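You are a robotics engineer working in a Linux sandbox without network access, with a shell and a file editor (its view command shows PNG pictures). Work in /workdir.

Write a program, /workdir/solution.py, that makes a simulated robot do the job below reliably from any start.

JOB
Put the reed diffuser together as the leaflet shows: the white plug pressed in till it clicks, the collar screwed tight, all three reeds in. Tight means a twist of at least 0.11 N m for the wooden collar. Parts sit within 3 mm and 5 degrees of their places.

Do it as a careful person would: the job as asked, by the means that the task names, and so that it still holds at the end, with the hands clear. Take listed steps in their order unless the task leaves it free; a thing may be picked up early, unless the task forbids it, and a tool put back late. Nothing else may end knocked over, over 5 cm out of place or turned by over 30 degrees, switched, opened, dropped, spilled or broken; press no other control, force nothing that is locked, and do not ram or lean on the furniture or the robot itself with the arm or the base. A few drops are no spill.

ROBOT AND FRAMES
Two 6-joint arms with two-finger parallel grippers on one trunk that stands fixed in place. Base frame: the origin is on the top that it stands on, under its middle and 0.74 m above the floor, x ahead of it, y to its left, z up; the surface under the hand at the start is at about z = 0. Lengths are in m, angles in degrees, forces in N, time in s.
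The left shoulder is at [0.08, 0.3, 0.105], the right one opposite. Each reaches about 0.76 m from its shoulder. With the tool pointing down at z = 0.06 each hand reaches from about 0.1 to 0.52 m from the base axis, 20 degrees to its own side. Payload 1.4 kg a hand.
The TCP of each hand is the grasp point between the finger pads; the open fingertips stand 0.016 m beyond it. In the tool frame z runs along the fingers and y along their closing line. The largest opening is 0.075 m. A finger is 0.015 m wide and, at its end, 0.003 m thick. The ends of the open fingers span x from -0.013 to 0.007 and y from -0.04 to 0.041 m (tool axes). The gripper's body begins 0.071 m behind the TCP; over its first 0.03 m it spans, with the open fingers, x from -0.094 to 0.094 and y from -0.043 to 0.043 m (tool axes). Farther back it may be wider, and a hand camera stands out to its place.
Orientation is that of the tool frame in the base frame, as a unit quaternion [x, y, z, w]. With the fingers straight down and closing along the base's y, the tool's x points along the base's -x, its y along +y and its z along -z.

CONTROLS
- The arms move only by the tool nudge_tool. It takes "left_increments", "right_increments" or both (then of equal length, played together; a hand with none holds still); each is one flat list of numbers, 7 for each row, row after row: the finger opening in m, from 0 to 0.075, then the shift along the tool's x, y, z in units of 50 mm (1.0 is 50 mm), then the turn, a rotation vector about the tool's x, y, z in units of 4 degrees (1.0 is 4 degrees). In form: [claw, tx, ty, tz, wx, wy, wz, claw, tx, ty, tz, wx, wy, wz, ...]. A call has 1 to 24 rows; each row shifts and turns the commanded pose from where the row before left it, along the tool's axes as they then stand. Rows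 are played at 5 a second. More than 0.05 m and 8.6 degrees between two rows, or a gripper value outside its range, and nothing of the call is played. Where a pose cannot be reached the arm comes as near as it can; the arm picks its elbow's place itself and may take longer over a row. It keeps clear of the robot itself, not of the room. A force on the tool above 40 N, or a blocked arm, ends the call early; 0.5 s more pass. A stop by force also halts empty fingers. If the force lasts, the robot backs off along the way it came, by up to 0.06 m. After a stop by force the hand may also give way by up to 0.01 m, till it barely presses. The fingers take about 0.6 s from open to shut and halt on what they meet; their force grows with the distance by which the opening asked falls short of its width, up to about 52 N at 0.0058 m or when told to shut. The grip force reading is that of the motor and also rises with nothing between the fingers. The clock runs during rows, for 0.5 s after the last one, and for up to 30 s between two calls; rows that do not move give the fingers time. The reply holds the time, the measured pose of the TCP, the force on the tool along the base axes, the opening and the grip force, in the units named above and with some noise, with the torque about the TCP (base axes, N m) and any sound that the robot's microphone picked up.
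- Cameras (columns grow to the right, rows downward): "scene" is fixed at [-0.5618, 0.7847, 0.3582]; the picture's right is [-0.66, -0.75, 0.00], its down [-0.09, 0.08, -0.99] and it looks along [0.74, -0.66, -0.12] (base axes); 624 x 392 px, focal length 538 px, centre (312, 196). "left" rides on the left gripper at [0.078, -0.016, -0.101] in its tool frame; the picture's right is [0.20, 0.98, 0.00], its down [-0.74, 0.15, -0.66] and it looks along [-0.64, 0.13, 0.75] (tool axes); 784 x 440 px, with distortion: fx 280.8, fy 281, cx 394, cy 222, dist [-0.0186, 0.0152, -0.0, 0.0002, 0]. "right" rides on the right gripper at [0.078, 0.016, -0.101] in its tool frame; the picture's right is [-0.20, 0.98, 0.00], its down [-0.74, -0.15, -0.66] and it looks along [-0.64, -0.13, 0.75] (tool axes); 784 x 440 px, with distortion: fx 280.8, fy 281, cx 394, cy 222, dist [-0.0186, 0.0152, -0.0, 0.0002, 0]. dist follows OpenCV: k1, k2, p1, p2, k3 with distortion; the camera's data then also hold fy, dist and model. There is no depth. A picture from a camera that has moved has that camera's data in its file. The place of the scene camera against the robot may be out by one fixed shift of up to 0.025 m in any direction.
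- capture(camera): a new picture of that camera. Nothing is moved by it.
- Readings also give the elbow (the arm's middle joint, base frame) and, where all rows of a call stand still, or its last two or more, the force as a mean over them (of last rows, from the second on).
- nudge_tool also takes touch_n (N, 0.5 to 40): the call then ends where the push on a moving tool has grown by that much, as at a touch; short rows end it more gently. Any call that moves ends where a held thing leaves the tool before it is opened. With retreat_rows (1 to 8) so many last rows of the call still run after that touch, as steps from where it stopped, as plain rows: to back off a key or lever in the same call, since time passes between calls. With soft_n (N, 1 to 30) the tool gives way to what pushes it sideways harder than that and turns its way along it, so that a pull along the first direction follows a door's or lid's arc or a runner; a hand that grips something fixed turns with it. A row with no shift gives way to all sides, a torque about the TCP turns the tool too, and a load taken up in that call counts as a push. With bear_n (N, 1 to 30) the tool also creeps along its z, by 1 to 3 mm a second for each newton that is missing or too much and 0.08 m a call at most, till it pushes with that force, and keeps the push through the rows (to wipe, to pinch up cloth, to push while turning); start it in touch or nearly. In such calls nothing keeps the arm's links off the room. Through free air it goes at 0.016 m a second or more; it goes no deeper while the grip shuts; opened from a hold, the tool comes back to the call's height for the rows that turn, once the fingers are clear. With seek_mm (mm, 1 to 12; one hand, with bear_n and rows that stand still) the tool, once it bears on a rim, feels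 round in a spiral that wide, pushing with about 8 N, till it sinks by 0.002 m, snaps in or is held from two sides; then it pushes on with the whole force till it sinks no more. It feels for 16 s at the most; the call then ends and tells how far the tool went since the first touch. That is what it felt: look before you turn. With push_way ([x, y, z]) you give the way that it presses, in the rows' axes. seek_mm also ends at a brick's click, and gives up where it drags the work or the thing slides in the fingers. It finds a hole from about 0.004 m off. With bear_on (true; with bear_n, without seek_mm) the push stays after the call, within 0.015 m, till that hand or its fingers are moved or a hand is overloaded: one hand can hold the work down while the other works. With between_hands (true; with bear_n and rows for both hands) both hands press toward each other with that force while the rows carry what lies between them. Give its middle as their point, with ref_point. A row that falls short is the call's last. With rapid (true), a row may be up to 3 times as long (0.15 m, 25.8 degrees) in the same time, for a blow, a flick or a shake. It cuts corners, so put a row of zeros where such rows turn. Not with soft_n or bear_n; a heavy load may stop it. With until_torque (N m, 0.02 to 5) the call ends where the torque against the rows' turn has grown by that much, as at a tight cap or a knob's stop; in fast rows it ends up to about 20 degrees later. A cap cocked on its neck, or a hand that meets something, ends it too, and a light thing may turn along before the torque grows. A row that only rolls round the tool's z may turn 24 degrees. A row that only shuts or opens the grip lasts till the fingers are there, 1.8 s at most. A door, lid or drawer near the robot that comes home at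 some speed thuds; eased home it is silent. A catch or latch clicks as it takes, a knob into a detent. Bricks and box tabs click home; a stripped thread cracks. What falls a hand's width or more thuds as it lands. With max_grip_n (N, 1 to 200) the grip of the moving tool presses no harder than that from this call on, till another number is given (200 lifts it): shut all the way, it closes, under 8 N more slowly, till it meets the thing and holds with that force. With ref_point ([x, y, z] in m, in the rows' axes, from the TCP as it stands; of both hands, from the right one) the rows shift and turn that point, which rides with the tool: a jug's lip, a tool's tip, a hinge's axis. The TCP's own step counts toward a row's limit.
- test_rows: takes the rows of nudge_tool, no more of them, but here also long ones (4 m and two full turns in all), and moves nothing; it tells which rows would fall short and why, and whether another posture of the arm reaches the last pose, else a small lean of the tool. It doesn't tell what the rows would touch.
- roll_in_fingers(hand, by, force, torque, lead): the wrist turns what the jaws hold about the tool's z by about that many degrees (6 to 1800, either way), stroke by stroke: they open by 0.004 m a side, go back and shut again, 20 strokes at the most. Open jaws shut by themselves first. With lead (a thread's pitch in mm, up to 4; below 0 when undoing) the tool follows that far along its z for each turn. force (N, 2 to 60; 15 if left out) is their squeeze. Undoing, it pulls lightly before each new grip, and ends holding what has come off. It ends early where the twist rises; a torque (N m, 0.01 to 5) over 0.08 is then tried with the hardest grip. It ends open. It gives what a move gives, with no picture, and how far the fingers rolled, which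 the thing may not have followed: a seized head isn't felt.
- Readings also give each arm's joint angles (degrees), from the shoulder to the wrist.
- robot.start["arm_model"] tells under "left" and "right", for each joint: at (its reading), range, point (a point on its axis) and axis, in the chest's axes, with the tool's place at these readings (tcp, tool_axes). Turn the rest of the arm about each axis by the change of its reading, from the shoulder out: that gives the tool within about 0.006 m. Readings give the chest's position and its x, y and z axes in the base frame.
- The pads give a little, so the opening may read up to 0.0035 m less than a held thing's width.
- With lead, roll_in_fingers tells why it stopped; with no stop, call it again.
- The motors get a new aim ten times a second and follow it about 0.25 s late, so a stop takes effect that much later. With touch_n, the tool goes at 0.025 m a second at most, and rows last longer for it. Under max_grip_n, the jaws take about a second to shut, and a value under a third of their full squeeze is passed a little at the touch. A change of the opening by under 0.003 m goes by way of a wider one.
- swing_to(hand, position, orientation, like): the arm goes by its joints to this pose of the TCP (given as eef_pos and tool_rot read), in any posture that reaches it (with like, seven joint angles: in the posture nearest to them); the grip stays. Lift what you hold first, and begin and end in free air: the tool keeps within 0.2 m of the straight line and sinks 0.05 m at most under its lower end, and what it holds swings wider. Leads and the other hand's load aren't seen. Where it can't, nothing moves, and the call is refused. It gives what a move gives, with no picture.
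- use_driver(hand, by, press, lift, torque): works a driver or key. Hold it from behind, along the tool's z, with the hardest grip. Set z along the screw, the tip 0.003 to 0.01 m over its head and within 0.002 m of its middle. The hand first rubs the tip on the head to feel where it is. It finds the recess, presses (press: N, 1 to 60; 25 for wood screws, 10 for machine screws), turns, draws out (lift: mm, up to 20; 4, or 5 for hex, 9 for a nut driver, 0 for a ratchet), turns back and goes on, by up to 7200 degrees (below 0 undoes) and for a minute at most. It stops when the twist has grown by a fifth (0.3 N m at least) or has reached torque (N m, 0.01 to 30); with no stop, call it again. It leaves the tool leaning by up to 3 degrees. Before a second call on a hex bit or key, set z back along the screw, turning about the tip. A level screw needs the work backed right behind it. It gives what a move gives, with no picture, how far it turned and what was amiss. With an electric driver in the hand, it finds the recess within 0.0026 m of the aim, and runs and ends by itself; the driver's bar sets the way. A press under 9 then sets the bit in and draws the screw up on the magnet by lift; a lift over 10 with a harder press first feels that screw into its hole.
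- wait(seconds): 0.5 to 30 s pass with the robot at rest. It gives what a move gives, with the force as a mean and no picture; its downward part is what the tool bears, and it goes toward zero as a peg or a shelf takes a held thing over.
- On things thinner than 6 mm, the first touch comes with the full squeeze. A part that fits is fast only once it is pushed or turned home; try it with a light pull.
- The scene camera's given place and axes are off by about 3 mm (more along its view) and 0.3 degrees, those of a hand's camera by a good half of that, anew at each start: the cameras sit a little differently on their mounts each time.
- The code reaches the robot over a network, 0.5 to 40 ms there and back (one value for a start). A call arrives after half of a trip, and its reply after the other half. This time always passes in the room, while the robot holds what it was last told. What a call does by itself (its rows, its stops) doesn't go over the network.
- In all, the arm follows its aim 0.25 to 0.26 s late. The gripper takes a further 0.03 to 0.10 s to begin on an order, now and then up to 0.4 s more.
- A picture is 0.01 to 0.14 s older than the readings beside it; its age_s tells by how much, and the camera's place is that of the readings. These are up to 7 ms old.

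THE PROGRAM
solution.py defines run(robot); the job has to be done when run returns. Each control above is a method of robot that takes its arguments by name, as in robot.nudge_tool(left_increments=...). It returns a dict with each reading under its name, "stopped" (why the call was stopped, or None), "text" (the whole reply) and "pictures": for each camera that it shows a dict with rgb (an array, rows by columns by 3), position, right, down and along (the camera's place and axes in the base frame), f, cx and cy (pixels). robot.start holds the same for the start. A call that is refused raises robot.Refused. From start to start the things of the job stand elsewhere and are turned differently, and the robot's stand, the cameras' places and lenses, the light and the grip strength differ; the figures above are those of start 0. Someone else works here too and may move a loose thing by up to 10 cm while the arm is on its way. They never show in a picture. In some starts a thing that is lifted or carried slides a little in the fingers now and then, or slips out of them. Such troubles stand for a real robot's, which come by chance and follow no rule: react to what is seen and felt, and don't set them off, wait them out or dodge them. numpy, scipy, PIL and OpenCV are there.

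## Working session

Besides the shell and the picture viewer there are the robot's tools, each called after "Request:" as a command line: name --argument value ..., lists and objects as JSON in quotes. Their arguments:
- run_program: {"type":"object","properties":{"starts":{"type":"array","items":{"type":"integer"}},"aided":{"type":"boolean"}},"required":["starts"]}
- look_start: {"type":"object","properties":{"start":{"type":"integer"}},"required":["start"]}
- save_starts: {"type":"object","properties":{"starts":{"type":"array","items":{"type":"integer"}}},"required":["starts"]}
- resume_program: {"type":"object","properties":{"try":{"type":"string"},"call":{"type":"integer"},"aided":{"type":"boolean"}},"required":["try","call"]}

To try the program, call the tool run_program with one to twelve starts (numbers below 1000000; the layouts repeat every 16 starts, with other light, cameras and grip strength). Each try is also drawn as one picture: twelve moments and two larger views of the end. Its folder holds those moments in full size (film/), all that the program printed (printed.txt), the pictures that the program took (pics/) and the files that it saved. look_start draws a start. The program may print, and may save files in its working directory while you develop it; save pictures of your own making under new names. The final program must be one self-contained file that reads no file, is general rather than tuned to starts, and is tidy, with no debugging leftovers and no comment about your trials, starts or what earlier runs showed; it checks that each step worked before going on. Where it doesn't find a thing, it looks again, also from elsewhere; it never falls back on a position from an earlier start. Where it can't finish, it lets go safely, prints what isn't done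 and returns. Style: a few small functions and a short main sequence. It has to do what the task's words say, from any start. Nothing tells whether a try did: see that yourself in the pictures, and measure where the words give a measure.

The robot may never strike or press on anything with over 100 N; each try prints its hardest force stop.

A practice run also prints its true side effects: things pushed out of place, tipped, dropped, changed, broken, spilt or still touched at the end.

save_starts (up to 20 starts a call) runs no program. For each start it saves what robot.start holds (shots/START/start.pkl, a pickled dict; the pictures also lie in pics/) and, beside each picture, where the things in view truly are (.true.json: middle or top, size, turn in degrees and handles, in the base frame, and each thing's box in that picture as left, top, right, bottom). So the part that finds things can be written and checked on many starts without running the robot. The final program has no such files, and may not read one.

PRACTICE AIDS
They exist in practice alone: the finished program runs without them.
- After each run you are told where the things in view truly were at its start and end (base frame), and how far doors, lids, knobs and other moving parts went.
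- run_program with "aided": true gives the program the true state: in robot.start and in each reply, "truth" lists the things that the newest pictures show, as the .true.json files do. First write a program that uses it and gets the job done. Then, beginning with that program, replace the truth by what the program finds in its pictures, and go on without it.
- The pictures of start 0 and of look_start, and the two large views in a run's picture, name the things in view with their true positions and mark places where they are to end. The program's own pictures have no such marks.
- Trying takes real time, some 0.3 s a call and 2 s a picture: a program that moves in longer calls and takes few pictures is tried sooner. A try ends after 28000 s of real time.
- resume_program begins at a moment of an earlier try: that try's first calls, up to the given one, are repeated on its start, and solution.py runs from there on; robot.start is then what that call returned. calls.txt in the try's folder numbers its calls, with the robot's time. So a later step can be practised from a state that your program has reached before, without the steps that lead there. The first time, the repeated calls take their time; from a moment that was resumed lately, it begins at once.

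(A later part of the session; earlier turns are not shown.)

```bash
cd /workdir && cat src/d_calibrate.py src/e_plan.py
```

```text
# ---------------------------------------------------------------- self-calibration

JOINT_PLAY = 0.07


def features(view):
    gray = cv2.cvtColor(view.rgb, cv2.COLOR_RGB2GRAY)
    sift = cv2.SIFT_create(2500, contrastThreshold=0.008, enable_precise_upscale=True)
    points, looks = sift.detectAndCompute(gray, cv2.erode(view.free, np.ones((7, 7))).astype(np.uint8))
    return view.local_rays([p.pt for p in points]), np.sqrt(looks / looks.sum(1, keepdims=True))


def match_views(views):
    """For each feature that two pictures share: their numbers and its rays in both cameras."""
    found, matches = [features(view) for view in views], []
    for a, b in itertools.combinations(range(len(views)), 2):
        likeness = found[a][1] @ found[b][1].T
        own, best = np.arange(len(likeness)), likeness.argmax(1)
        first = likeness[own, best]
        mutual = likeness.max(0)[best] == first
        likeness[own, best] = 0
        sure = mutual & (1 - first < 0.6 * (1 - likeness.max(1)))
        matches.append((np.full(sure.sum(), a), np.full(sure.sum(), b), found[a][0][sure], found[b][0][best[sure]]))
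    return [np.concatenate(column) for column in zip(*matches)]


def crossing(first, second, matches):
    """For each match, given the camera poses for its two sides: the place where its rays meet, by how many
    radians they miss each other, and by how many they miss meeting on the table."""
    a, b, ray_a, ray_b = matches
    ray_a, ray_b = np.einsum("nij,nj->ni", first[a, :3, :3], ray_a), np.einsum("nij,nj->ni", second[b, :3, :3], ray_b)
    eye_a, eye_b = first[a, :3, 3], second[b, :3, 3]
    base, normal = eye_b - eye_a, np.cross(ray_a, ray_b)
    spread = np.linalg.norm(normal, axis=1) + 1e-9
    depth_a, depth_b = ((np.cross(base, ray) * normal).sum(1) / spread ** 2 for ray in (ray_b, ray_a))
    places = (eye_a + ray_a * depth_a[:, None] + eye_b + ray_b * depth_b[:, None]) / 2
    scale = np.hypot(depth_a, depth_b) + 1e-9
    apart = np.where(np.minimum(depth_a, depth_b) > 0.08, (base * normal).sum(1) / spread / scale, 1.0)
    on_table = (places[:, 0] > -0.1) & (places[:, 0] < 0.45) & (abs(places[:, 1]) < 0.5) & (abs(places[:, 2]) < 0.025) & (abs(apart) < 0.005)
    return places, apart, np.where(on_table, places[:, 2] * spread / scale, 1.0)


def calibrate(arms, views):
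    """Finds each arm's errors from features that the pictures share. Returns the places of those features."""
    matches, count = match_views(views), len(ERROR_MEAN)
    spread = np.r_[ERROR_SPREAD, ERROR_SPREAD, np.full(6 * len(views), JOINT_PLAY)]
    nudges = [shift(step[:3], np.degrees(step[3:])) for step in np.eye(6) * 1e-6]

    def poses_for(x):
        for arm, error in zip(arms, (x * spread)[:2 * count].reshape(2, -1)):
            arm.set_error(ERROR_MEAN + error)
        for view, play in zip(views, (x * spread)[2 * count:].reshape(-1, 6)):
            view.place(play)
        return np.array([view.pose for view in views])

    def misses(first, second):
        return np.concatenate(crossing(first, second, matches)[1:])

    x = np.zeros(len(spread))
    still = np.linalg.inv(poses_for(x))
    moves = np.array([still @ poses_for(step) for step in np.eye(len(x)) * 1e-3]).reshape(-1, 4, 4)
    slopes = np.c_[moves[:, :3, 3], Rotation.from_matrix(moves[:, :3, :3]).as_rotvec()].reshape(len(x), -1).T / 1e-3
    columns = np.tile(np.c_[matches[0][:, None] * 6 + np.arange(6), matches[1][:, None] * 6 + np.arange(6)], (2, 1))
    for pixels in (30, 20, 12, 8, 5, 3, 2, 2, 1.5, 1.5, 1, 1, 0.7, 0.7, 0.7, 0.7, 0.7):
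        poses, tolerance = poses_for(x), pixels / views[0].focal[0]
        miss = misses(poses, poses)
        change = np.array([misses(poses @ n, poses) for n in nudges] + [misses(poses, poses @ n) for n in nudges]).T - miss[:, None]
        weight = (abs(change).max(1) < 1e-3) / (1 + (miss / tolerance) ** 2) / tolerance
        jacobian = np.zeros((len(miss), 6 * len(views)))
        np.put_along_axis(jacobian, columns, change * weight[:, None] / 1e-6, axis=1)
        normal, gradient = slopes.T @ (jacobian.T @ jacobian) @ slopes, slopes.T @ (jacobian.T @ (miss * weight))
        x -= np.linalg.solve(normal + np.eye(len(x)), gradient + x)
    poses = poses_for(x)
    places, apart, _ = crossing(poses, poses, matches)
    return places[abs(apart) < tolerance]


# ---------------------------------------------------------------- keeping clear

# Balls (x, y, z, radius) in the tool frame; those of a finger are counted from its pad.
FINGER_BALLS = np.array([[-0.001, 0.002, 0.012, 0.004], [-0.003, 0.003, 0.0, 0.008], [-0.007, 0.006, -0.019, 0.012],
                         [-0.011, 0.010, -0.039, 0.017], [-0.005, 0.015, -0.056, 0.016], [-0.04, 0.014, -0.06, 0.02],
                         [-0.075, 0.014, -0.068, 0.018]])
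BODY_BALLS = np.array([[x, y, -0.086, 0.023] for x in (-0.018, -0.07) for y in (-0.025, 0.025)]
                      + [[-0.044, 0, z, 0.033] for z in (-0.12, -0.16)] + [[-0.082, 0, -0.1, 0.018], [0.005, 0, -0.125, 0.012], [0.03, 0, -0.12, 0.014], [0.052, 0, -0.116, 0.016]])
STAND = [([0, 0, 0], [0, 0, 0.1], 0.055), ([0, 0, 0.05], [-0.15, 0, 0.6], 0.035)] + [([0.06, y, 0], [0.06, y, 0.08], 0.05) for y in (-0.3, 0.3)]
ABOVE_BOTTLE = 0.12
RIM_TOP, PLUG_TOP_LOOSE, PLUG_TOP, COLLAR_TOP_LOOSE, COLLAR_TOP, REED_TOP = 0.1, 0.111, 0.108, 0.119, 0.113, 0.183
PITCH, SECTOR_RADIUS = 0.003, 0.0058


def balls_of(arm, q, opening, load=()):
    """The arm as balls: the fingers first, then the load, the hand, wrist, forearm and upper arm."""
    shoulder, elbow, pitch, wrist, tool = arm.links(q)
    finger = FINGER_BALLS + [0, opening / 2, 0, 0]
    hand = np.vstack([finger, finger * [1, -1, 1, 1], *load, BODY_BALLS, [*arm.mount[:3, 3] + [0.005, 0, -0.007], 0.021]])
    centres = [carry(tool, hand[:, :3]), carry(pitch, [[0, 0, 0], [-0.06, 0, WRIST]]),
               carry(elbow, [[-0.055 * (1 - k / 5), 0, 0.05 * k] for k in range(5)]),
               carry(shoulder, [[0, 0, 0.053 * k] for k in range(6)])]
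    return np.vstack(centres), np.r_[hand[:, 3], 0.042, 0.038, 0.06, [0.04] * 4, 0.055, [0.045] * 4, 0.055]


def distance_to_rods(points, rods):
    """From each point to the nearest of some cylinders (one end, other end, radius)."""
    start, end, radius = (np.array(column, float) for column in zip(*rods))
    way, offset = unit(end - start), points[:, None] - (start + end) / 2
    along = abs((offset * way).sum(2))
    across = np.sqrt(np.maximum((offset ** 2).sum(2) - along ** 2, 0))
    return np.hypot(np.maximum(across - radius, 0), np.maximum(along - np.linalg.norm(end - start, axis=1) / 2, 0)).min(1)


class Thing:
    """A loose thing, and where it was last seen."""

    def __init__(self, name, shape):
        self.name, self.shape, self.pose, self.fitted = name, shape, None, False

    def middle(self):
        return self.shape.middle(self.pose)


class Room:
    """The arms and what they work on and must keep clear of."""

    def __init__(self, robot):
        self.arms = [Arm(robot, "left"), Arm(robot, "right")]
        self.bottle, self.plug, self.collar = Thing("bottle", BOTTLE), Thing("plug", PLUG), Thing("collar", COLLAR)
        self.reeds = [Thing("reed", REED) for _ in range(3)]
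        self.things = [self.bottle, self.plug, self.collar, *self.reeds]
        self.leaflet, self.sockets, self.boards, self.at_work = None, [], None, None
        self.turned = 0.0  # by how many degrees the collar has been screwed down

    def other(self, arm):
        return self.arms[arm is self.arms[0]]

    def holder(self, thing):
        return next((arm for arm in self.arms if arm.held is thing), None)

    def head(self):
        """What now forms the top of the bottle."""
        return next((thing for thing in (self.collar, self.plug) if thing.fitted), self.bottle)

    def has_clicked(self):
        return any(sound in arm.heard for arm in self.arms for sound in ("snap", "click"))

    def head_top(self):
        if self.collar.fitted:
            return max(COLLAR_TOP_LOOSE - PITCH * self.turned / 360, COLLAR_TOP)
        return (PLUG_TOP if self.has_clicked() else PLUG_TOP_LOOSE) if self.plug.fitted else RIM_TOP

    def note_head(self, pose):
        """Notes where on the table the bottle's head is, and with it all that is fitted."""
        place = pose[:3, 3] * LEVEL
        for thing in self.things:
            if thing.fitted:
                thing.pose = shift(place - self.bottle.pose[:3, 3] * LEVEL) @ thing.pose
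        self.bottle.pose = shift(place + UP * RIM_TOP)
        self.head().pose = shift(place + UP * self.head_top())

    def rods(self, skip=()):
        standing = [thing for thing in self.things if thing.pose is not None and thing not in skip and not self.holder(thing)]
        return STAND + self.sockets + [rod for thing in standing for rod in thing.shape.rods(thing.pose)]

    def distance_to_leaflet(self, points):
        local = carry(np.linalg.inv(self.leaflet), points)
        slope = np.arctan2(0.0965, 0.265)
        faces = [(abs(local[:, 0]) - 0.0965) * np.cos(slope) + local[:, 2] * np.sin(slope), abs(local[:, 1]) - 0.215, local[:, 2] - 0.265]
        return np.maximum(np.linalg.norm(np.maximum(faces, 0), axis=0) * 0.9, np.max(faces, axis=0))

    def gauge(self, arm, opening=None, skip=(), load=(), others=(), high=False):
        """A function that tells the arm's clearance at given joint angles. Others are further postures of the other
        arm. With high, all that is lower than the bottle counts as tight, as things there may have been moved."""
        opening, rods, other = arm.width() if opening is None else opening, self.rods(skip), self.other(arm)
        other_load = other.held.shape.balls(other.hold) if other.held else ()
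        blocked = [balls_of(other, q, OPEN, other_load) for q in (other.joints(), *others)]
        other_centres, other_radii = (np.concatenate(column) for column in zip(*blocked))

        def clearance(q):
            if not arm.spare_range(q) > 0.5:
                return -1.0
            centres, radii = balls_of(arm, q, opening, load)
            points, low = centres[:-6], 2 * len(FINGER_BALLS) + len(load)
            free = np.min([distance_to_rods(points, rods), self.distance_to_leaflet(points), 0.62 - points[:, 0], 0.58 - abs(points[:, 1]),
                           points[:, 2] + np.where(np.arange(len(points)) < low, 0.015, -0.005),
                           (cdist(points, other_centres) - other_radii).min(1) - 0.01], axis=0) - radii[:-6]
            own = cdist(centres[:-13], centres[-6:]) - radii[:-13, None] - radii[-6:] - 0.005
            height = max((points[:, 2] - radii[:-6]).min() - ABOVE_BOTTLE + 0.02, 0.01) if high else 1.0
            return min(free.min(), own.min(), height)
        return clearance


def find_route(clearance, start, goal, margin=0.02):
    """Stations in joint space from start to goal that keep the margin, or None."""
    ends = [(start, min(clearance(start), margin) - 0.002), (goal, min(clearance(goal), margin) - 0.002)]

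    def is_free(a, b):
        count = int(abs(b - a).max() / 2) + 2
        for q in np.linspace(a, b, count)[np.argsort(np.arange(count) % 5, kind="stable")]:
            if clearance(q) < min(margin, *(least + abs(q - end).max() * 0.001 for end, least in ends)):
                return False
        return True

    if is_free(start, goal):
        return [goal]
    trees = [[[start]], [[goal]]]
    for attempt in range(500):
        grown, other = trees[attempt % 2], trees[1 - attempt % 2]
        target = start + (goal - start) * RANDOM.random() + RANDOM.normal([0, -12, -5, -5, 0, 0], [15, 15, 15, 12, 15, 25])
        branch = min(grown, key=lambda b: np.linalg.norm(b[-1] - target))
        target = branch[-1] + (target - branch[-1]) * RANDOM.uniform(0.3, 1)
        if clearance(target) > 0 and is_free(branch[-1], target):
            grown.append(branch + [target])
            near = min(other, key=lambda b: np.linalg.norm(b[-1] - target))
            if is_free(target, near[-1]):
                route = (grown[-1] + near[::-1])[::1 if attempt % 2 == 0 else -1]
                for k in range(len(route) - 2, 0, -1):
                    if is_free(route[k - 1], route[k + 1]):
                        del route[k]
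                return route[1:]
    return None


def travel(room, arm, goal):
    """Takes the arm to these joint angles through free air."""
    if np.linalg.norm(arm.aim[:3, 3] - arm.read_pose()[:3, 3]) > 0.005:
        arm.relax()
    load = arm.held.shape.balls(arm.hold) if arm.held else ()
    opening = max(arm.width(), arm.opening)
    for high, margin in ((True, 0.02), (False, 0.012)):
        clearance = room.gauge(arm, opening, load=load, high=high)
        route = clearance(goal) > 0 and find_route(clearance, arm.joints(arm.aim), goal, margin)
        if route:
            return arm.swing(*route)
    raise Setback(f"the {arm.side} arm has no free way")
```

```bash
cd /workdir && cat src/f_fit.py src/g_find.py
```

```text
# ---------------------------------------------------------------- laying the parts onto pictures

def best_step(misses, x, weight):
    """One Gauss-Newton step for unknowns that are scaled by how well they were known before."""
    miss = misses(x)
    slopes = np.array([misses(x + step) - miss for step in np.eye(len(x)) * 1e-3]).T / 1e-3
    return x - np.linalg.solve(slopes.T * weight @ slopes + np.eye(len(x)), slopes.T * weight @ miss + x)


def crosswise(along):
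    return unit(along)[..., ::-1] * [1, -1]


class Shape:
    """A round part as tubes (inner radius, outer radius, bottom, top) and the circles (radius, z) that show as
    edges, in mm. Its frame lies in the middle of its top face. It is held at a depth under that face, with the
    fingertips that far past its axis."""

    def __init__(self, tubes, circles, depth=0, past=0):
        self.tubes, self.circles = np.array(tubes) / 1000, np.array(circles) / 1000
        self.radius, self.height = self.tubes[:, 1].max(), -self.tubes[:, 2].min()
        self.depth, self.past = depth / 1000, past / 1000

    def rods(self, pose):
        return [(carry(pose, UP * bottom), carry(pose, UP * top), radius) for _, radius, bottom, top in self.tubes]

    def balls(self, pose):
        return [[*self.middle(pose), np.hypot(self.radius, self.height / 2)]]

    def corners(self, pose):
        ring = around(np.arange(0, 360, 20))
        return carry(pose, np.vstack([ring * tube[1] + UP * z for tube in self.tubes for z in tube[2:]]))

    def middle(self, pose):
        return carry(pose, -UP * self.height / 2)

    def seen_in(self, views, pose):
        """The views that show a fair share of the part, the nearest first."""
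        views = [view for view in views if view.shows(self.corners(pose)).mean() > 0.2]
        return sorted(views, key=lambda view: np.linalg.norm(view.origin - self.middle(pose)))

    def edges(self, eye):
        """The points of its edges that can be seen from a place in its own frame, and their directions."""
        outward = around(np.arange(0, 360, 7.5))
        points = [outward * radius + UP * z for radius, z in self.circles]
        tangents = [np.cross(UP, outward)] * len(self.circles)
        for _, radius, bottom, top in self.tubes:
            if np.hypot(*eye[:2]) > 2 * radius:
                heights = np.arange(bottom + 0.002, top - 0.001, 0.002)
                for angle in np.arctan2(eye[1], eye[0]) + np.array([1, -1]) * np.arccos(radius / np.hypot(*eye[:2])):
                    points.append(radius * around(np.degrees(angle)) + UP * heights[:, None])
                    tangents.append(np.tile(UP, (len(heights), 1)))
        points, tangents = np.vstack(points), np.vstack(tangents)
        seen = ~self.hides(points, eye)
        return points[seen], tangents[seen]

    def hides(self, points, eye):
        steps = points[:, None] + unit(eye - points)[:, None] * np.geomspace(0.0004, 0.05, 24)[:, None]
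        radius, z = np.hypot(steps[..., 0], steps[..., 1]), steps[..., 2]
        return np.any([((radius > inner) & (radius < outer - 1e-5) & (z > bottom) & (z < top)).any(1)
                       for inner, outer, bottom, top in self.tubes], axis=0)

    def evidence(self, view, pixels, normals):
        """How much these pixels look like an edge across the normals."""
        return np.linalg.norm(view.colours(pixels + normals) - view.colours(pixels - normals), axis=-1)

    def outline(self, view, pose):
        """The edge points in view, their pixels and their normals."""
        points, tangents = self.edges(carry(np.linalg.inv(pose), view.origin))
        shown = view.shows(carry(pose, points))
        points, tangents = points[shown], tangents[shown]
        pixels = view.project(carry(pose, points))
        return points, pixels, crosswise(view.project(carry(pose, points + 1e-4 * tangents)) - pixels)

    def slide(self, views, pose, reach):
        """Tries the part, turned as it is, at all places within this reach (x, y, z). Returns the best and its merit."""
        offsets = np.array(list(itertools.product(*(np.linspace(-r, r, 2 * round(r / 0.0015) + 1) for r in reach))))
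        total, count, middle = np.zeros(len(offsets)), 20, self.middle(pose)
        for view in views:
            _, pixels, normals = (column[::2] for column in self.outline(view, pose))
            moves, which = np.unique((view.project(middle + offsets) - view.project(middle)).round() @ [1, 1j], return_inverse=True)
            probes = pixels + np.c_[moves.real, moves.imag][:, None]
            total, count = total + np.clip(self.evidence(view, probes, normals), 0, 0.1).sum(1)[which], count + len(pixels)
        return shift(offsets[total.argmax()]) @ pose, total.max() / count

    def trace(self, view, pose, reach):
        """For the edge points in view: the point, the pixel of the best edge near it, its normal and its evidence."""
        points, pixels, normals = self.outline(view, pose)
        offsets = np.arange(-2 * reach, 2 * reach + 0.01, 0.25 if reach < 2 else 0.5)
        probes = pixels[:, None] + normals[:, None] * offsets[:, None]
        strength = sum(self.evidence(view, probes + side * crosswise(normals)[:, None], normals[:, None]) for side in (-1, 0, 1)) / 3
        padded = np.pad(strength, ((0, 0), (1, 1)), constant_values=9)
        strength = strength * ((strength >= padded[:, :-2]) & (strength >= padded[:, 2:]))
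        best = (np.minimum(strength, 0.1 + strength / 4) * np.exp(-(offsets / reach) ** 2 / 2)).argmax(1)
        return points, pixels + normals * offsets[best, None], normals, strength[np.arange(len(best)), best]

    def fit(self, views, pose, spread, reaches=(3, 2, 1.5, 1, 1)):
        """Lays the part's edges onto those in the pictures. Spread is how well its place (m) and its lean (degrees)
        are known. Returns the pose and the share of its edges that were found."""
        spread, x, pivot = np.array(spread), np.zeros(5), shift(self.middle(pose))

        def posed(x):
            lean = pose[:3, :2] @ (x * spread)[3:]
            return pivot @ shift((x * spread)[:3], lean) @ shift(-pivot[:3, 3]) @ pose

        def misses(x):
            now = posed(x)
            return np.concatenate([((view.project(carry(now, points)) - pixels) * normals).sum(1)
                                   for view, points, pixels, normals, _ in traces])

        views = self.seen_in(views, pose)
        for reach in reaches:
            traces = [(view, *self.trace(view, posed(x), reach)) for view in views]
            strength = np.concatenate([[]] + [trace[4] for trace in traces])
            if len(strength) < 12:
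                return pose, 0.0
            for _ in range(2):
                x = best_step(misses, x, np.clip(strength / 0.1, 0, 1) ** 2 / (reach ** 2 + 4 * misses(x) ** 2))
        return posed(x), np.mean((abs(misses(x)) < 1) * np.clip(strength / 0.06, 0, 1))


class Glass(Shape):
    """The bottle, of which only the rim shows, as a thin dark line."""

    def corners(self, pose):
        return carry(pose, self.edges(UP)[0])

    def middle(self, pose):
        return pose[:3, 3]

    def edges(self, eye):
        outward = around(np.arange(0, 360, 5))
        return outward * self.circles[0, 0], np.cross(UP, outward)

    def evidence(self, view, pixels, normals):
        left, middle, right = (view.colours(pixels + side * normals).mean(-1) for side in (-2, 0, 2))
        return 2 * np.minimum(left, right) - 2 * middle


class Reed(Shape):
    """A thin dark rod."""

    def balls(self, pose):
        return [[*carry(pose, -UP * z), 0.004] for z in np.linspace(0.002, self.height - 0.002, 15)]

    def slide(self, views, pose, reach):
        return pose, 0.0

    def trace(self, view, pose, reach):
        """Like an edge's trace, for the rod's middle line and its two ends."""
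        points = -UP * np.linspace(0.03, 0.97, 48)[:, None] * self.height
        points = points[view.shows(carry(pose, points)) & (carry(pose, points)[:, 2] > self.hidden_under(pose))]
        if len(points) < 6:
            return points[:0], np.zeros((0, 2)), np.zeros((0, 2)), np.zeros(0)
        places = carry(pose, points)
        pixels = view.project(places)
        normals = crosswise(view.project(places + 1e-4 * pose[:3, 2]) - pixels)
        aside = unit(np.cross(pose[:3, 2], places - view.origin)) * self.radius
        half = abs(((view.project(places + aside) - pixels) * normals).sum(1))[:, None]
        offsets = np.linspace(-3 * reach, 3 * reach, 41)

        def gray(aside):
            return view.colours(pixels[:, None] + normals[:, None] * (offsets + aside)[..., None]).mean(-1)
        left, right = gray(-half - 1) - gray(-half + 1), gray(half + 1) - gray(half - 1)
        dark = (2 * np.minimum(left, right) + left + right) / 4
        along, ends = (points[:, 2] - points[0, 2]) / (points[-1, 2] - points[0, 2]), np.arange(len(offsets))
        lines = (ends[:, None, None] * (1 - along) + ends[None, :, None] * along).round().astype(int).reshape(-1, len(points))
        liking = np.minimum(dark, 0.1 + dark / 4) * np.exp(-(offsets / reach) ** 2 / 30)
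        line = lines[liking[np.arange(len(points)), lines].sum(1).argmax()]
        near = np.where(abs(ends - line[:, None]) * reach <= 6, dark, -1)
        traces = [(points, pixels + normals * offsets[near.argmax(1), None], normals, near.max(1))]
        traces += [self.trace_end(view, pose, end, way) for end, way in ((0 * UP, UP), (-UP * self.height, -UP)) if reach < 3]
        return [np.concatenate(column) for column in zip(*traces)]

    def hidden_under(self, pose):
        """The height up to which a standing reed may be hidden in its socket."""
        return 0.045 if tilt_of(pose) < 10 else -1.0

    def trace_end(self, view, pose, end, outward):
        """The end lies where the colour stops being that of the rod."""
        sight = end - carry(np.linalg.inv(pose), view.origin)
        end = end + unit(sight * LEVEL) * self.radius * np.sign(-sight @ outward)
        places = carry(pose, end + outward * np.arange(-0.018, 0.01, 0.0002)[:, None])
        pixels = view.project(places)
        colours = view.colours(pixels)
        unlike = np.minimum(np.linalg.norm(colours - np.median(colours[:40], axis=0), axis=1), 0.16)
        last = np.cumsum(0.08 - unlike).argmax()
        usable = view.shows(places).all() and places[:, 2].min() > self.hidden_under(pose) and 30 < last < len(places) - 5
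        return [np.repeat([value], 4 * usable, axis=0) for value in (end, pixels[last], unit(pixels[-1] - pixels[0]), 0.1)]

    def corners(self, pose):
        return carry(pose, np.vstack([around(np.arange(0, 360, 90)) * self.radius - UP * z for z in np.linspace(0, self.height, 15)]))


PLUG = Shape([(9.5, 14.7, -8, 0), (9.5, 11.9, -20, -8)], [(14.7, 0), (9.5, 0), (14.7, -8), (11.9, -20), (9.5, -20)], depth=4, past=3)
COLLAR = Shape([(10.8, 21.3, -4, 0), (17.5, 21.3, -28.5, -4)], [(21.3, 0), (10.8, 0), (21.3, -28.5), (17.5, -28.5)], depth=10, past=8)
BOTTLE = Glass([(12, 15, -18, 0), (0, 29, -100, -18)], [(13.2, 0)])
REED = Reed([(0, 2.5, -175, 0)], [], depth=45, past=10)


# ---------------------------------------------------------------- finding things on the table

CELL = 0.002
GRID = np.stack(np.meshgrid(np.arange(-0.1, 0.66, CELL), np.arange(-0.56, 0.56, CELL), [0.0], indexing="ij"), -1)[:, :, 0]
BOARD_HEIGHT = 0.009
SURE = {PLUG: 0.63, COLLAR: 0.63, BOTTLE: 0.42, REED: 0.5}  # the share of a part's edges that has to be found


def overlay(views, z, likeness):
    """A plan of the level plane at this height: the mean of a likeness over the views that show each place."""
    total, count = 0.0, 1.0
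    for view in views:
        pixels = view.project(GRID + UP * z).astype(np.float32)
        shown = cv2.remap(view.free, pixels, None, cv2.INTER_LINEAR) > 0.99
        total = total + shown * likeness(view, lambda image: cv2.remap(image, pixels, None, cv2.INTER_LINEAR))
        count = count + shown
    return (total / count).astype(np.float32)


def standing_out(image, kind, size):
    return cv2.morphologyEx(image, kind, np.ones((size, size)))


def small_and_white(view, plan):
    return np.minimum(standing_out(plan(view.tones.min(2)), cv2.MORPH_TOPHAT, 17), 0.2)


def blueness(view, plan):
    """Blue against red, where the table has 1."""
    red, _, blue = cv2.split(plan(view.tones))
    ratio, table = blue / (red + 0.01), (red > 0.45) & (GRID[..., 0] > 0) & (GRID[..., 0] < 0.42)
    return ratio / np.percentile(ratio[table], 35) if table.sum() > 100 else 0 * ratio


def small_and_brown(view, plan):
    return np.minimum(standing_out(plan(view.tones[..., 1]), cv2.MORPH_BLACKHAT, 33), 0.25) * (blueness(view, plan) < 1.27)


def thin_and_dark(view, plan):
    return plan(np.minimum(standing_out(view.tones.mean(2), cv2.MORPH_BLACKHAT, 5), 0.1))


def like_paper(view, plan):
    return (abs(blueness(view, plan) - 1.35) < 0.17) & (plan(view.tones[..., 0]) > 0.5)


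def like_board(view, plan):
    return (blueness(view, plan) > 1.3) & (plan(view.tones[..., 2]) > 0.35)


def ring(outer, inner=-1.0):
    """A kernel that takes the mean over a ring or a disc."""
    steps = np.arange(-16, 17) * CELL
    radius = np.hypot(steps[:, None], steps)
    weights = np.clip((outer - radius) / CELL + 0.5, 0, 1) - np.clip((inner - radius) / CELL + 0.5, 0, 1)
    return weights / weights.sum()


LOOKS = {PLUG: (small_and_white, 2 * ring(0.015) - ring(0.025)),
         COLLAR: (small_and_brown, 2 * ring(0.021) - ring(0.03)),
         BOTTLE: (thin_and_dark, ring(0.0147, 0.0117) - ring(0.019, 0.008))}


def spots(views, shape, z, allowed, count):
    """The places at this height that look most like the part."""
    likeness, kernel = LOOKS[shape]
    response = cv2.filter2D(overlay(views, z, likeness), -1, kernel) * allowed
    best = response.max()
    for _ in range(count):
        spot = GRID[np.unravel_index(response.argmax(), response.shape)]
        if response.max() > 0.5 * best > 0:
            yield spot + UP * z
        response[np.linalg.norm(GRID - spot, axis=2) < 0.03] = 0


def resting_poses(shape, spot):
    """The ways in which a part may lie there: upright, askew, upside down or on its side."""
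    axes = [UP, *unit(UP + 0.3 * around(np.arange(0, 360, 60))), -UP, *around(np.arange(0, 360, 30))]
    return [stood_along(spot, axis) @ shift(UP * shape.height / 2) for axis in axes]


def best_fit(views, shape, guesses, reach, lean):
    """The best fit from any of these first guesses, whose places may be out by this reach and axes by this lean."""
    views = shape.seen_in(views, guesses[0])[:8]
    rough = sorted((shape.slide(views[:5], guess, reach) for guess in guesses), key=lambda fit: -fit[1])
    fits = [shape.fit(views, pose, (*np.minimum(reach, 0.003) + 1e-5, *np.broadcast_to(lean, 2))) for pose, _ in rough[:3]]
    return max(fits, key=lambda fit: fit[1])


def find_leaflet(views):
    """The leaflet's pose, from the front edge of its foot."""
    paper, steps, best = overlay(views, 0.006, like_paper), np.arange(-125, 126) * CELL, (-np.inf, None)
    for yaw in range(-30, 31, 2):
        ahead, aside = (steps[:, None] * axis[0] + steps * axis[1] for axis in around(np.array([yaw, yaw + 90])))
        inside = (ahead > 0) & (ahead < 0.02) & (abs(aside) < 0.21)
        outside = (abs(ahead) < 0.02) & (abs(aside) < 0.24) & ~inside
        response = cv2.filter2D(paper, -1, (inside * 1.0 - outside) / inside.sum(), borderType=cv2.BORDER_CONSTANT)
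        if response.max() > best[0]:
            foot = GRID[np.unravel_index(response.argmax(), response.shape)]
            best = response.max(), shift(foot) @ turn("z", yaw) @ shift([0.0945, 0, 0])
    return best[1]


def dark_voxels(views):
    """The places over the table that lie on a thin black line in most of the views that show them."""
    places = np.stack(np.meshgrid(np.arange(0, 0.54, 0.004), np.arange(-0.5, 0.5, 0.004), np.arange(0.003, 0.19, 0.005)), -1)
    places = places.reshape(-1, 3).astype(np.float32)
    hits, misses = np.zeros((2, len(places)))
    for view in views:
        gray = view.tones.max(2)
        lines = (standing_out(gray, cv2.MORPH_BLACKHAT, 15) > 0.3 * gray + 0.03).astype(np.uint8)
        pixels = view.project(places)
        hit = sample(cv2.dilate(lines, np.ones((3, 3))).astype(np.float32), pixels) > 0.5
        shown = sample(view.free * (cv2.blur(gray, (21, 21)) > 0.4), pixels) > 0.99
        hits, misses = hits + (shown & hit), misses + (shown & ~hit)
        places, hits, misses = (column[misses < 3] for column in (places, hits, misses))
    return places[(hits >= 3) & (hits > 2.5 * misses)].astype(float)


def rows_of_voxels(places):
    """Reed poses along straight rows of voxels, the longest first."""
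    for _ in range(10):
        if len(places) < 12:
            return
        rows, apart = [], cdist(places, places)
        pairs = np.argwhere((apart > 0.05) & (apart < REED.height))
        for a, b in RANDOM.permutation(pairs)[:1500]:
            way = unit(places[b] - places[a])
            along = (places - (places[a] + places[b]) / 2) @ way
            near = (np.linalg.norm(np.cross(places - places[a], way), axis=1) < 0.004) & (abs(along) < 0.14)
            rows.append((len(np.unique(along[near] // 0.007)), near))
        length, near = max(rows, key=lambda row: row[0], default=(0, None))
        if length < 8:
            return
        centre = places[near].mean(0)
        way = np.linalg.svd(places[near] - centre)[2][0]
        way = way * np.sign(way[2] + 1e-9)
        yield stood_along(centre + way * ((places[near] - centre) @ way).max(), way)
        places = places[distance_to_rods(places, [(centre - way * 0.17, centre + way * 0.17, 0.014)]) > 0]


def open_table(room, points):
    """Which of these points lie over the table, away from the robot and the leaflet."""
    upper_arms = [(*balls_of(arm, arm.joints(), OPEN)[0][[-6, -1]], 0.05) for arm in room.arms]
    return ((points[:, 0] > -0.03) & (points[:, 0] < 0.58) & (abs(points[:, 1]) < 0.5)
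            & (room.distance_to_leaflet(points) > 0.008) & (distance_to_rods(points, STAND + upper_arms) > 0.003))


def find_part(room, views, shape, heights, upright=False):
    """The pose of a round part whose middle is at about one of these heights, or None."""
    allowed, fits = open_table(room, GRID.reshape(-1, 3)).reshape(GRID.shape[:2]), []
    for z in heights:
        for spot in spots(views, shape, z, allowed, 4):
            if sum(view.shows(spot) for view in views) >= 3 and not any(quality > SURE[shape] + 0.12 for _, quality in fits):
                standing = shift(spot - shape.middle(np.eye(4)))
                guesses, reach, lean = ([standing], 0.002, 0.1) if upright else (resting_poses(shape, spot), 0.007, 8)
                fits.append(best_fit(views, shape, guesses, (0.012, 0.012, reach), lean))
    pose, quality = max(fits, key=lambda fit: fit[1], default=(None, 0))
    return pose if quality > SURE[shape] else None


def find_reeds(room, views):
    """The poses of the reeds that are not in the bottle, the surest first."""
    places = dark_voxels(views)
    places = places[open_table(room, places)]
    if any(reed.fitted for reed in room.reeds):
        places = places[np.linalg.norm((places - room.bottle.middle()) * LEVEL, axis=1) > 0.025]
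    fits, found = [best_fit(views, REED, [guess], (0.005,) * 3, 5) for guess in rows_of_voxels(places)], []
    for pose, quality in sorted(fits, key=lambda fit: -fit[1]):
        apart = not found or distance_to_rods(REED.corners(pose), [REED.rods(other)[0] for other in found]).mean() > 0.006
        if quality > SURE[REED] and apart:
            found.append(pose)
    return found
```

```bash
cd /workdir && cat src/h_choose.py src/i_look.py
```

```text
# ---------------------------------------------------------------- choosing grips, stances and viewpoints

SPINS = np.arange(0, 360, 7.5)
EASY = 0.02


def ease(arm, clearance, tools):
    """How much room the arm has in the tightest of these poses, up to EASY; not above 0 if it cannot take one."""
    path, least = [], EASY
    for tool in tools:
        path.append(arm.solve(tool))
        least = min(least, (arm.spare_range(path[-1]) - 3) * 0.002)
        if least <= 0:
            return 0.0
    return min(least, *(clearance(q) - 0.005 for q in path))


def hold_for(shape, lean):
    """The part's pose in the tool frame when it is held with the fingers leaning by this much from its axis."""
    return np.linalg.inv(tool_pose(-UP * shape.depth, 0, lean) @ shift(UP * (shape.past - FINGERTIP)))


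def opening_for(shape):
    return min(2 * shape.radius + 0.024, OPEN)


def backed_off(tool):
    """The tool drawn back along its fingers till they are higher than the bottle."""
    return tool @ shift(-UP * max(0.05, (ABOVE_BOTTLE + 0.02 - tool[2, 3]) / max(-tool[2, 2], 0.5)))


def way_out(tool, shape, hold):
    """The poses that lift a held part out of where it sits, and higher than the bottle."""
    lowest = shape.corners(backed_off(tool) @ hold)[:, 2].min()
    return [shift(UP * 0.05) @ tool, shift(UP * max(0.0, ABOVE_BOTTLE - lowest)) @ backed_off(tool)]


def clear_of_floor(tool, floor):
    """The tool drawn back, if need be, till its fingertips are just over this height."""
    lowest = carry(tool, FINGER_CORNERS[:2])[:, 2].min()
    return tool @ shift(UP * max(floor + 0.001 - lowest, 0) / tool[2, 2])


def best_pick(room, arm, thing, pose, lean):
    """The ease and the tool pose of the easiest way to take a thing that lies so, with this lean."""
    shape, best = thing.shape, (0.0, None)
    empty = room.gauge(arm, opening_for(shape), skip=[thing, room.bottle] if shape.middle(pose)[2] > 0.1 else [thing])
    hold, floor = hold_for(shape, lean), shape.corners(pose)[:, 2].min()
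    loaded = room.gauge(arm, 2 * shape.radius, skip=[thing], load=shape.balls(hold))
    for spin in SPINS:
        tool = pose @ turn("z", spin) @ np.linalg.inv(hold)
        if tool[2, 2] < -0.3 and abs(tool[2, 1]) < 0.35:
            tool = clear_of_floor(tool, floor)
            room_left = ease(arm, empty, [backed_off(tool), tool, tool @ shift(-UP * 0.03)])
            if room_left > 0:
                first, last = way_out(tool, shape, hold)
                room_left = min(room_left, ease(arm, loaded, [first, *line_between(first, last, 0.03)]))
            merit = room_left and room_left - 0.004 * abs(tool[2, 1]) + 2e-5 * arm.spare_range(arm.solve(tool))
            best = max(best, (merit, tool), key=lambda pick: pick[0])
    return best


def stances(room, arm, shape, hold, places, opening=None):
    """For each of SPINS, the ease of holding a part upright with its top at each of these places and letting it go."""
    clearance = room.gauge(arm, opening or 2 * shape.radius + 0.016, skip=[room.bottle, room.plug, room.collar] if shape is not REED else ())
    eases = []
    for spin in SPINS:
        tools = [shift(place) @ turn("z", spin) @ np.linalg.inv(hold) for place in places]
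        eases.append(ease(arm, clearance, [*tools, backed_off(tools[-1])]))
    return np.array(eases)


def best_stance(eases):
    """The ease and the spin in the middle of the easiest stretch."""
    smooth = sum(np.roll(eases, step) for step in range(-3, 4)) / 7
    best = np.argmax(np.where(eases > 0, eases + smooth, -1))
    return eases[best], SPINS[best]


def longest_stroke(eases):
    """The spin from which the longest clockwise turn can be made, and its length in degrees."""
    lengths = [len(list(itertools.takewhile(lambda k: eases[k] > 0.002, range(first, first - 21, -1)))) for first in range(len(SPINS))]
    return SPINS[np.argmax(lengths)], max(max(lengths) - 1, 0) * SPINS[1]


def choose_stroke(room):
    """The arm that can turn the bottle's head farthest, its first pose against the head and the length of that turn."""
    head, options = room.head(), []
    for arm, lean in itertools.product(room.arms, range(0, 61, 10)):
        hold = hold_for(head.shape, lean)
        spin, length = longest_stroke(stances(room, arm, head.shape, hold, [head.pose[:3, 3]], opening_for(head.shape)))
        options.append((length and length + 100 - abs(lean - 10) * 1.5, arm, turn("z", spin) @ np.linalg.inv(hold), length))
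    merit, *best = max(options, key=lambda option: option[0])
    if not merit:
        raise Stuck(f"there is no room to work on the {head.name}")
    return best


def bare_spots(room):
    """Places on the table that are away from the boards and from all things, the nearest to the table's middle first."""
    bare = cv2.dilate(room.boards.astype(np.uint8), np.ones((25, 25)))[::20, ::20] == 0
    places = GRID[::20, ::20][bare]
    places = places[open_table(room, places) & (distance_to_rods(places, room.rods()) > 0.05) & (room.distance_to_leaflet(places) > 0.08)]
    return places[np.argsort(np.linalg.norm(places - [0.28, 0, 0], axis=1))]


def choose_laying(room, arm, shape, hold):
    """A tool pose that lays a held part on a bare spot, upright if that can be done and else on its side; or None."""
    clearance = room.gauge(arm, 2 * shape.radius + 0.016, load=shape.balls(hold) if shape is REED else ())
    for tilt, spot in itertools.product((90, 70) if shape is REED else (0, 90), bare_spots(room)[:25:3]):
        lying = turn("y", tilt) @ shift(UP * shape.depth)
        lying = shift(-UP * shape.corners(lying)[:, 2].min()) @ lying
        tools = [shift(spot + UP * 0.002) @ turn("z", spin) @ lying @ np.linalg.inv(hold) for spin in SPINS[::2]]
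        eases = [tool[2, 2] < -0.3 and ease(arm, clearance, [way_out(tool, shape, hold)[1], tool, shift(UP * 0.05) @ tool]) for tool in tools]
        if max(eases) > 0.003:
            return tools[np.argmax(eases)]
    return None


def choose_pick(room, thing, use):
    """The arm and the tool pose of the best grip on a thing, or None twice. Use rates a hold for what follows.
    A lying reed may be taken at either end; that end then counts as its top."""
    best, poses, tilt = (0.0, None, None, thing.pose), [thing.pose], tilt_of(thing.pose)
    if thing.shape is REED and tilt > 60:
        poses.append(thing.pose @ shift(-UP * REED.height) @ turn("x", 180))
    for arm, lean in itertools.product(room.arms, range(0, 181, 10)):
        room_to_watch = min(np.linalg.norm((room.other(arm).foot[:3, 3] - room.bottle.middle()) * LEVEL) / 0.28, 1)
        liking = room_to_watch / (1 + abs(lean - 15) / 100)
        for pose in poses if tilt - 55 <= lean <= tilt + 72 and liking * EASY / 2 > best[0] else ():
            room_left, tool = best_pick(room, arm, thing, pose, lean)
            if room_left > 0 and (later := use(arm, hold_for(thing.shape, lean))) > 0:
                best = max(best, (liking / (1 / room_left + 1 / later), arm, tool, pose), key=lambda pick: pick[0])
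    _, arm, tool, thing.pose = best
    return arm, tool


def viewpoints(room, arm, points, elevations, nearest=0.15, others=()):
    """Postures from which the arm's camera has these points in its picture and a free sight of the first:
    (merit, joint angles, direction to the camera)."""
    clearance, other, found = room.gauge(arm, OPEN, others=others), room.other(arm), []
    centres, radii = balls_of(other, other.joints(), other.width())
    ranges = [(-180, 180), (0, 85), (-110, 110), (-1.15, 1.15), (-0.55, 0.1), (nearest, 0.48)]
    for heading, lean, roll, right, down, distance in RANDOM.uniform(*np.transpose(ranges), (20000, 6)):
        tool = tool_pose(0, heading, lean) @ turn("z", roll)
        lens = tool @ arm.lens()
        way = -lens[:3, :3] @ unit(np.array([right, down, 1]))
        tool[:3, 3] = points[0] + way * distance - lens[:3, 3]
        if not (elevations[0] < np.degrees(np.arcsin(way[2])) < elevations[1] and tool[2, 3] > ABOVE_BOTTLE + 0.02):
            continue
        q, sight = arm.solve(tool), points[0] + way * np.arange(0.05, distance, 0.015)[:, None]
        if arm.spare_range(q) > 2 and arm.would_see(tool, points):
            free_sight = min((cdist(sight, centres) - radii).min(), room.distance_to_leaflet(sight).min(), distance_to_rods(sight, STAND).min())
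            if free_sight > 0.005 and (free := clearance(q)) > 0.022:
                found.append((min(free, 0.04) + min(free_sight, 0.03) - 0.25 * distance - abs(q - PARK).sum() * 4e-5, q, way))
        if len(found) == 150:
            break
    return found


def column(point, heights, radius):
    """Points round an upright column: its middle line at the first height, then its rims at the others."""
    return point + np.vstack([UP * heights[0], *(around(np.arange(0, 360, 60)) * radius + UP * z for z in heights[1:])])


def spread_out(found, count):
    """Of these viewpoints, some good ones that see from different sides."""
    def merit_of(group):
        crossings = [min(abs(np.cross(unit(a[2] * LEVEL), unit(b[2] * LEVEL))[2]), 0.9) for a, b in itertools.combinations(group, 2)]
        return np.mean([merit for merit, _, _ in group]) + 0.1 * min(crossings, default=0)

    sides = {round(np.degrees(np.arctan2(way[1], way[0])) / 15): (merit, q, way) for merit, q, way in sorted(found, key=lambda v: v[0])}
    return [q for _, q, _ in max(itertools.combinations(sides.values(), min(count, len(sides))), key=merit_of)] if sides else []


# ---------------------------------------------------------------- looking

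PARK = np.array([-10.0, -25, 85, 80, 90, 0])
SURVEY = np.array([[-15.0, -29, 99, 77, 80, -102], [-5, -10, 83, 83, 92, -108], [53, -25, 115, 74, 130, -108],
                   [55, -6, 74, 80, 97, -93], [57, -16, 92, 78, 74, -13], [34, -3, 81, 82, 58, 67],
                   [39, -1, 90, 76, 62, 99], [35, 16, 41, 83, 51, 101], [-24, -30, 102, 76, 71, 48]])


class Stuck(Exception):
    """The job cannot be finished."""


def get_bearings(room):
    """Lifts the hands, looks the table over from above, calibrates the arms and finds everything."""
    views = [arm.first_view for arm in room.arms]
    for arm in room.arms:
        start = arm.pose()[:3, 3]
        arm.move(tool_pose(start + UP * 0.03, 0, 10), tool_pose(start * LEVEL + [-0.01, 0, 0.27], 0, 35), step=0.03)
        arm.swing(PARK)
    for arm in room.arms:
        for q in SURVEY:
            arm.swing(q)
            views.append(arm.look())
        arm.swing(PARK)
    calibrate(room.arms, views)
    room.leaflet, room.boards = find_leaflet(views), overlay(views, BOARD_HEIGHT, like_board) > 0.4
    missed = [thing for thing in (room.plug, room.collar, room.bottle, room.reeds[0]) if not locate(room, thing, views)]
    for thing in missed:
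        search(room, thing, views)


def look_from(room, arm, postures):
    """The views from those of these postures that the arm can get to."""
    views, postures = [], list(postures)
    while postures:
        postures.sort(key=lambda q: abs(q - arm.joints()).sum())
        if room.gauge(arm, OPEN)(goal := postures.pop(0)) > 0.01:
            arm.opening = OPEN
            travel(room, arm, goal)
            views.append(arm.look())
    return views


def look_with_free_hands(room, postures_for):
    views = []
    for arm in room.arms:
        if not arm.held:
            views += look_from(room, arm, postures_for(arm))
            travel(room, arm, PARK)
    return views


def look_around(room, point):
    count = 4 if any(arm.held for arm in room.arms) else 3
    return look_with_free_hands(room, lambda arm: spread_out(viewpoints(room, arm, column(point, (0, 0), 0.05), (30, 80), 0.26), count))


def search(room, thing, views=()):
    """Looks for a thing near its last place, then over the whole table, then into the table's corners."""
    places = [] if thing.pose is None else [thing.middle() * LEVEL + UP * 0.04]
    places += [None, [0.2, 0.4, 0], [0.2, -0.4, 0], [0.1, 0, 0], [0.42, 0.2, 0], [0.42, -0.2, 0]]
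    for place in places:
        views = [*views, *(look_with_free_hands(room, lambda arm: SURVEY) if place is None else look_around(room, np.array(place)))]
        if locate(room, thing, views):
            return
    raise Stuck(f"the {thing.name} cannot be found")


def locate(room, thing, views):
    """Notes where a thing is, if these views show it."""
    if thing is room.bottle:
        return locate_bottle(room, views)
    if thing.shape is REED:
        loose, found = [reed for reed in room.reeds if not reed.fitted], find_reeds(room, views)
        for reed, pose in zip(loose, found if len(found) >= len(loose) else ()):
            reed.pose = pose
            if tilt_of(pose) < 10:
                room.sockets.append((carry(pose, -UP * 0.185), carry(pose, -UP * 0.145), 0.009))
        return len(found) >= len(loose)
    pose = find_part(room, views, thing.shape, (thing.shape.height * 0.75, 0.115))
    thing.pose = thing.pose if pose is None else pose
    return pose is not None


def locate_bottle(room, views):
    """The bottle is told by its head, or by the next part if that has fallen onto it."""
    head = room.head()
    pose = find_part(room, views, head.shape, [head.shape.middle(shift(UP * room.head_top()))[2]], upright=True)
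    if pose is None and head is not room.collar:
        shape = PLUG if head is room.bottle else COLLAR
        fallen = find_part(room, views, shape, [0.115])
        pose = None if fallen is None else shift(shape.middle(fallen))
    if pose is not None:
        room.note_head(pose)
    return pose is not None


def fitted_reeds(room):
    """The corners of what stands out of the bottle."""
    corners = [REED.corners(reed.pose) for reed in room.reeds if reed.fitted]
    return [points[points[:, 2] > PLUG_TOP - 0.012] for points in corners]


def from_two_sides(views, point):
    ways = [unit((view.origin - point) * LEVEL) for view in views]
    return any(abs(np.cross(a, b)[2]) > 0.3 for a, b in itertools.combinations(ways, 2))


def align_on_head(room, views, hidden=()):
    """Finds the bottle's head anew and turns each view till it shows the head exactly there."""
    head, aligned = room.head(), []
    clear = [view.without(*hidden, *fitted_reeds(room)) for view in views]
    pose, _ = best_fit(clear, head.shape, [head.pose], (0.008, 0.008, 0.0), 0.1)
    for view, part in zip(views, clear):
        seen, quality = best_fit([part], head.shape, [pose], (0.003, 0.003, 0.001), 0.1)
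        if quality > SURE[head.shape] - 0.1 and len(head.shape.outline(part, seen)[0]) >= 24:
            view = copy.copy(view)
            twist = np.degrees(np.cross(unit(pose[:3, 3] - view.origin), unit(seen[:3, 3] - view.origin)))
            view.pose = shift(view.origin, -twist) @ shift(-view.origin) @ view.pose
            aligned.append(view)
    if not from_two_sides(aligned, pose[:3, 3]):
        raise Setback("the bottle is not seen where it was")
    room.note_head(pose)
    return aligned


def inspect(room):
    """Close views of the bottle's head from above and from several sides."""
    points, count = column(room.head().pose[:3, 3], (0.015, -0.02, 0.06), 0.02), 3 if any(arm.held for arm in room.arms) else 2
    return align_on_head(room, look_with_free_hands(room, lambda arm: spread_out(viewpoints(room, arm, points, (48, 72)), count)))


def rib_heading(room, views):
    """The heading of one of the plug's three ribs, which show light through the collar's hole."""
    pose = room.collar.pose
    points = (around(np.arange(0, 360, 2))[:, None] * np.arange(0.002, 0.0086, 0.0005)[:, None] - UP * (COLLAR_TOP - PLUG_TOP + 0.003)).reshape(-1, 3)
    total, count = 0.0, 0.01
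    for view in views:
        shown = view.without(*fitted_reeds(room)).shows(carry(pose, points)) & ~COLLAR.hides(points, view.origin - pose[:3, 3])
        light = view.colours(view.project(carry(pose, points))).min(-1)
        total, count = total + shown * (light - (light * shown).sum() / (shown.sum() + 0.01)), count + shown
    light = total.reshape(3, 60, -1).sum((0, 2)) / np.reshape(count, (3, 60, -1)).sum((0, 2))
    ridge = sum(np.roll(light, step) for step in range(-3, 4)) / 7 - (np.roll(light, 12) + np.roll(light, -12)) / 2
    return 2.0 * ridge.argmax()


def standing_reed(views, top, sector):
    """The pose of a reed that stands out of the collar's top in this sector, however it leans, or None."""
    slopes = np.array([[x, y, 1] for x, y in itertools.product(np.linspace(-0.07, 0.07, 9), repeat=2)])
    feet = top + 1.25 * sector + np.vstack([0 * UP, 0.0013 * around(np.arange(0, 360, 60))])
    lines = feet[:, None, None] + slopes[:, None] * np.arange(0.002, 0.06, 0.003)[:, None]
    shares = []
    for view in views:
        wood = np.median(view.colours(view.project(top + 0.016 * around(SPINS)))[:, 0])
        black, shown = view.colours(view.project(lines)).max(-1) < 0.8 * wood, view.shows(lines)
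        shares.append(((black & shown).sum(-1) + 1) / (shown.sum(-1) + 1))
    share = np.min(shares, axis=0)
    if share.max() < 0.8:
        return None
    first, last = lines[share > share.max() - 0.06].mean(0)[[0, -1]]
    return stood_along(first + unit(last - first) * (REED_TOP - first[2]), last - first)


def free_sectors(room):
    """Looks into the collar, notes the reeds in it and returns the level offsets of the sectors that have none."""
    views = inspect(room)
    offsets = SECTOR_RADIUS * around(rib_heading(room, views) + np.array([60, 180, 300]))
    poses = [standing_reed(views, room.collar.pose[:3, 3], offset) for offset in offsets]
    room.reeds.sort(key=lambda reed: (bool(room.holder(reed)), not reed.fitted, np.linalg.norm(reed.middle() - room.bottle.middle())))
    for reed, pose in itertools.zip_longest(room.reeds, [pose for pose in poses if pose is not None]):
        reed.fitted = pose is not None
        reed.pose = pose if reed.fitted else reed.pose
    return [offset for offset, pose in zip(offsets, poses) if pose is None]
```

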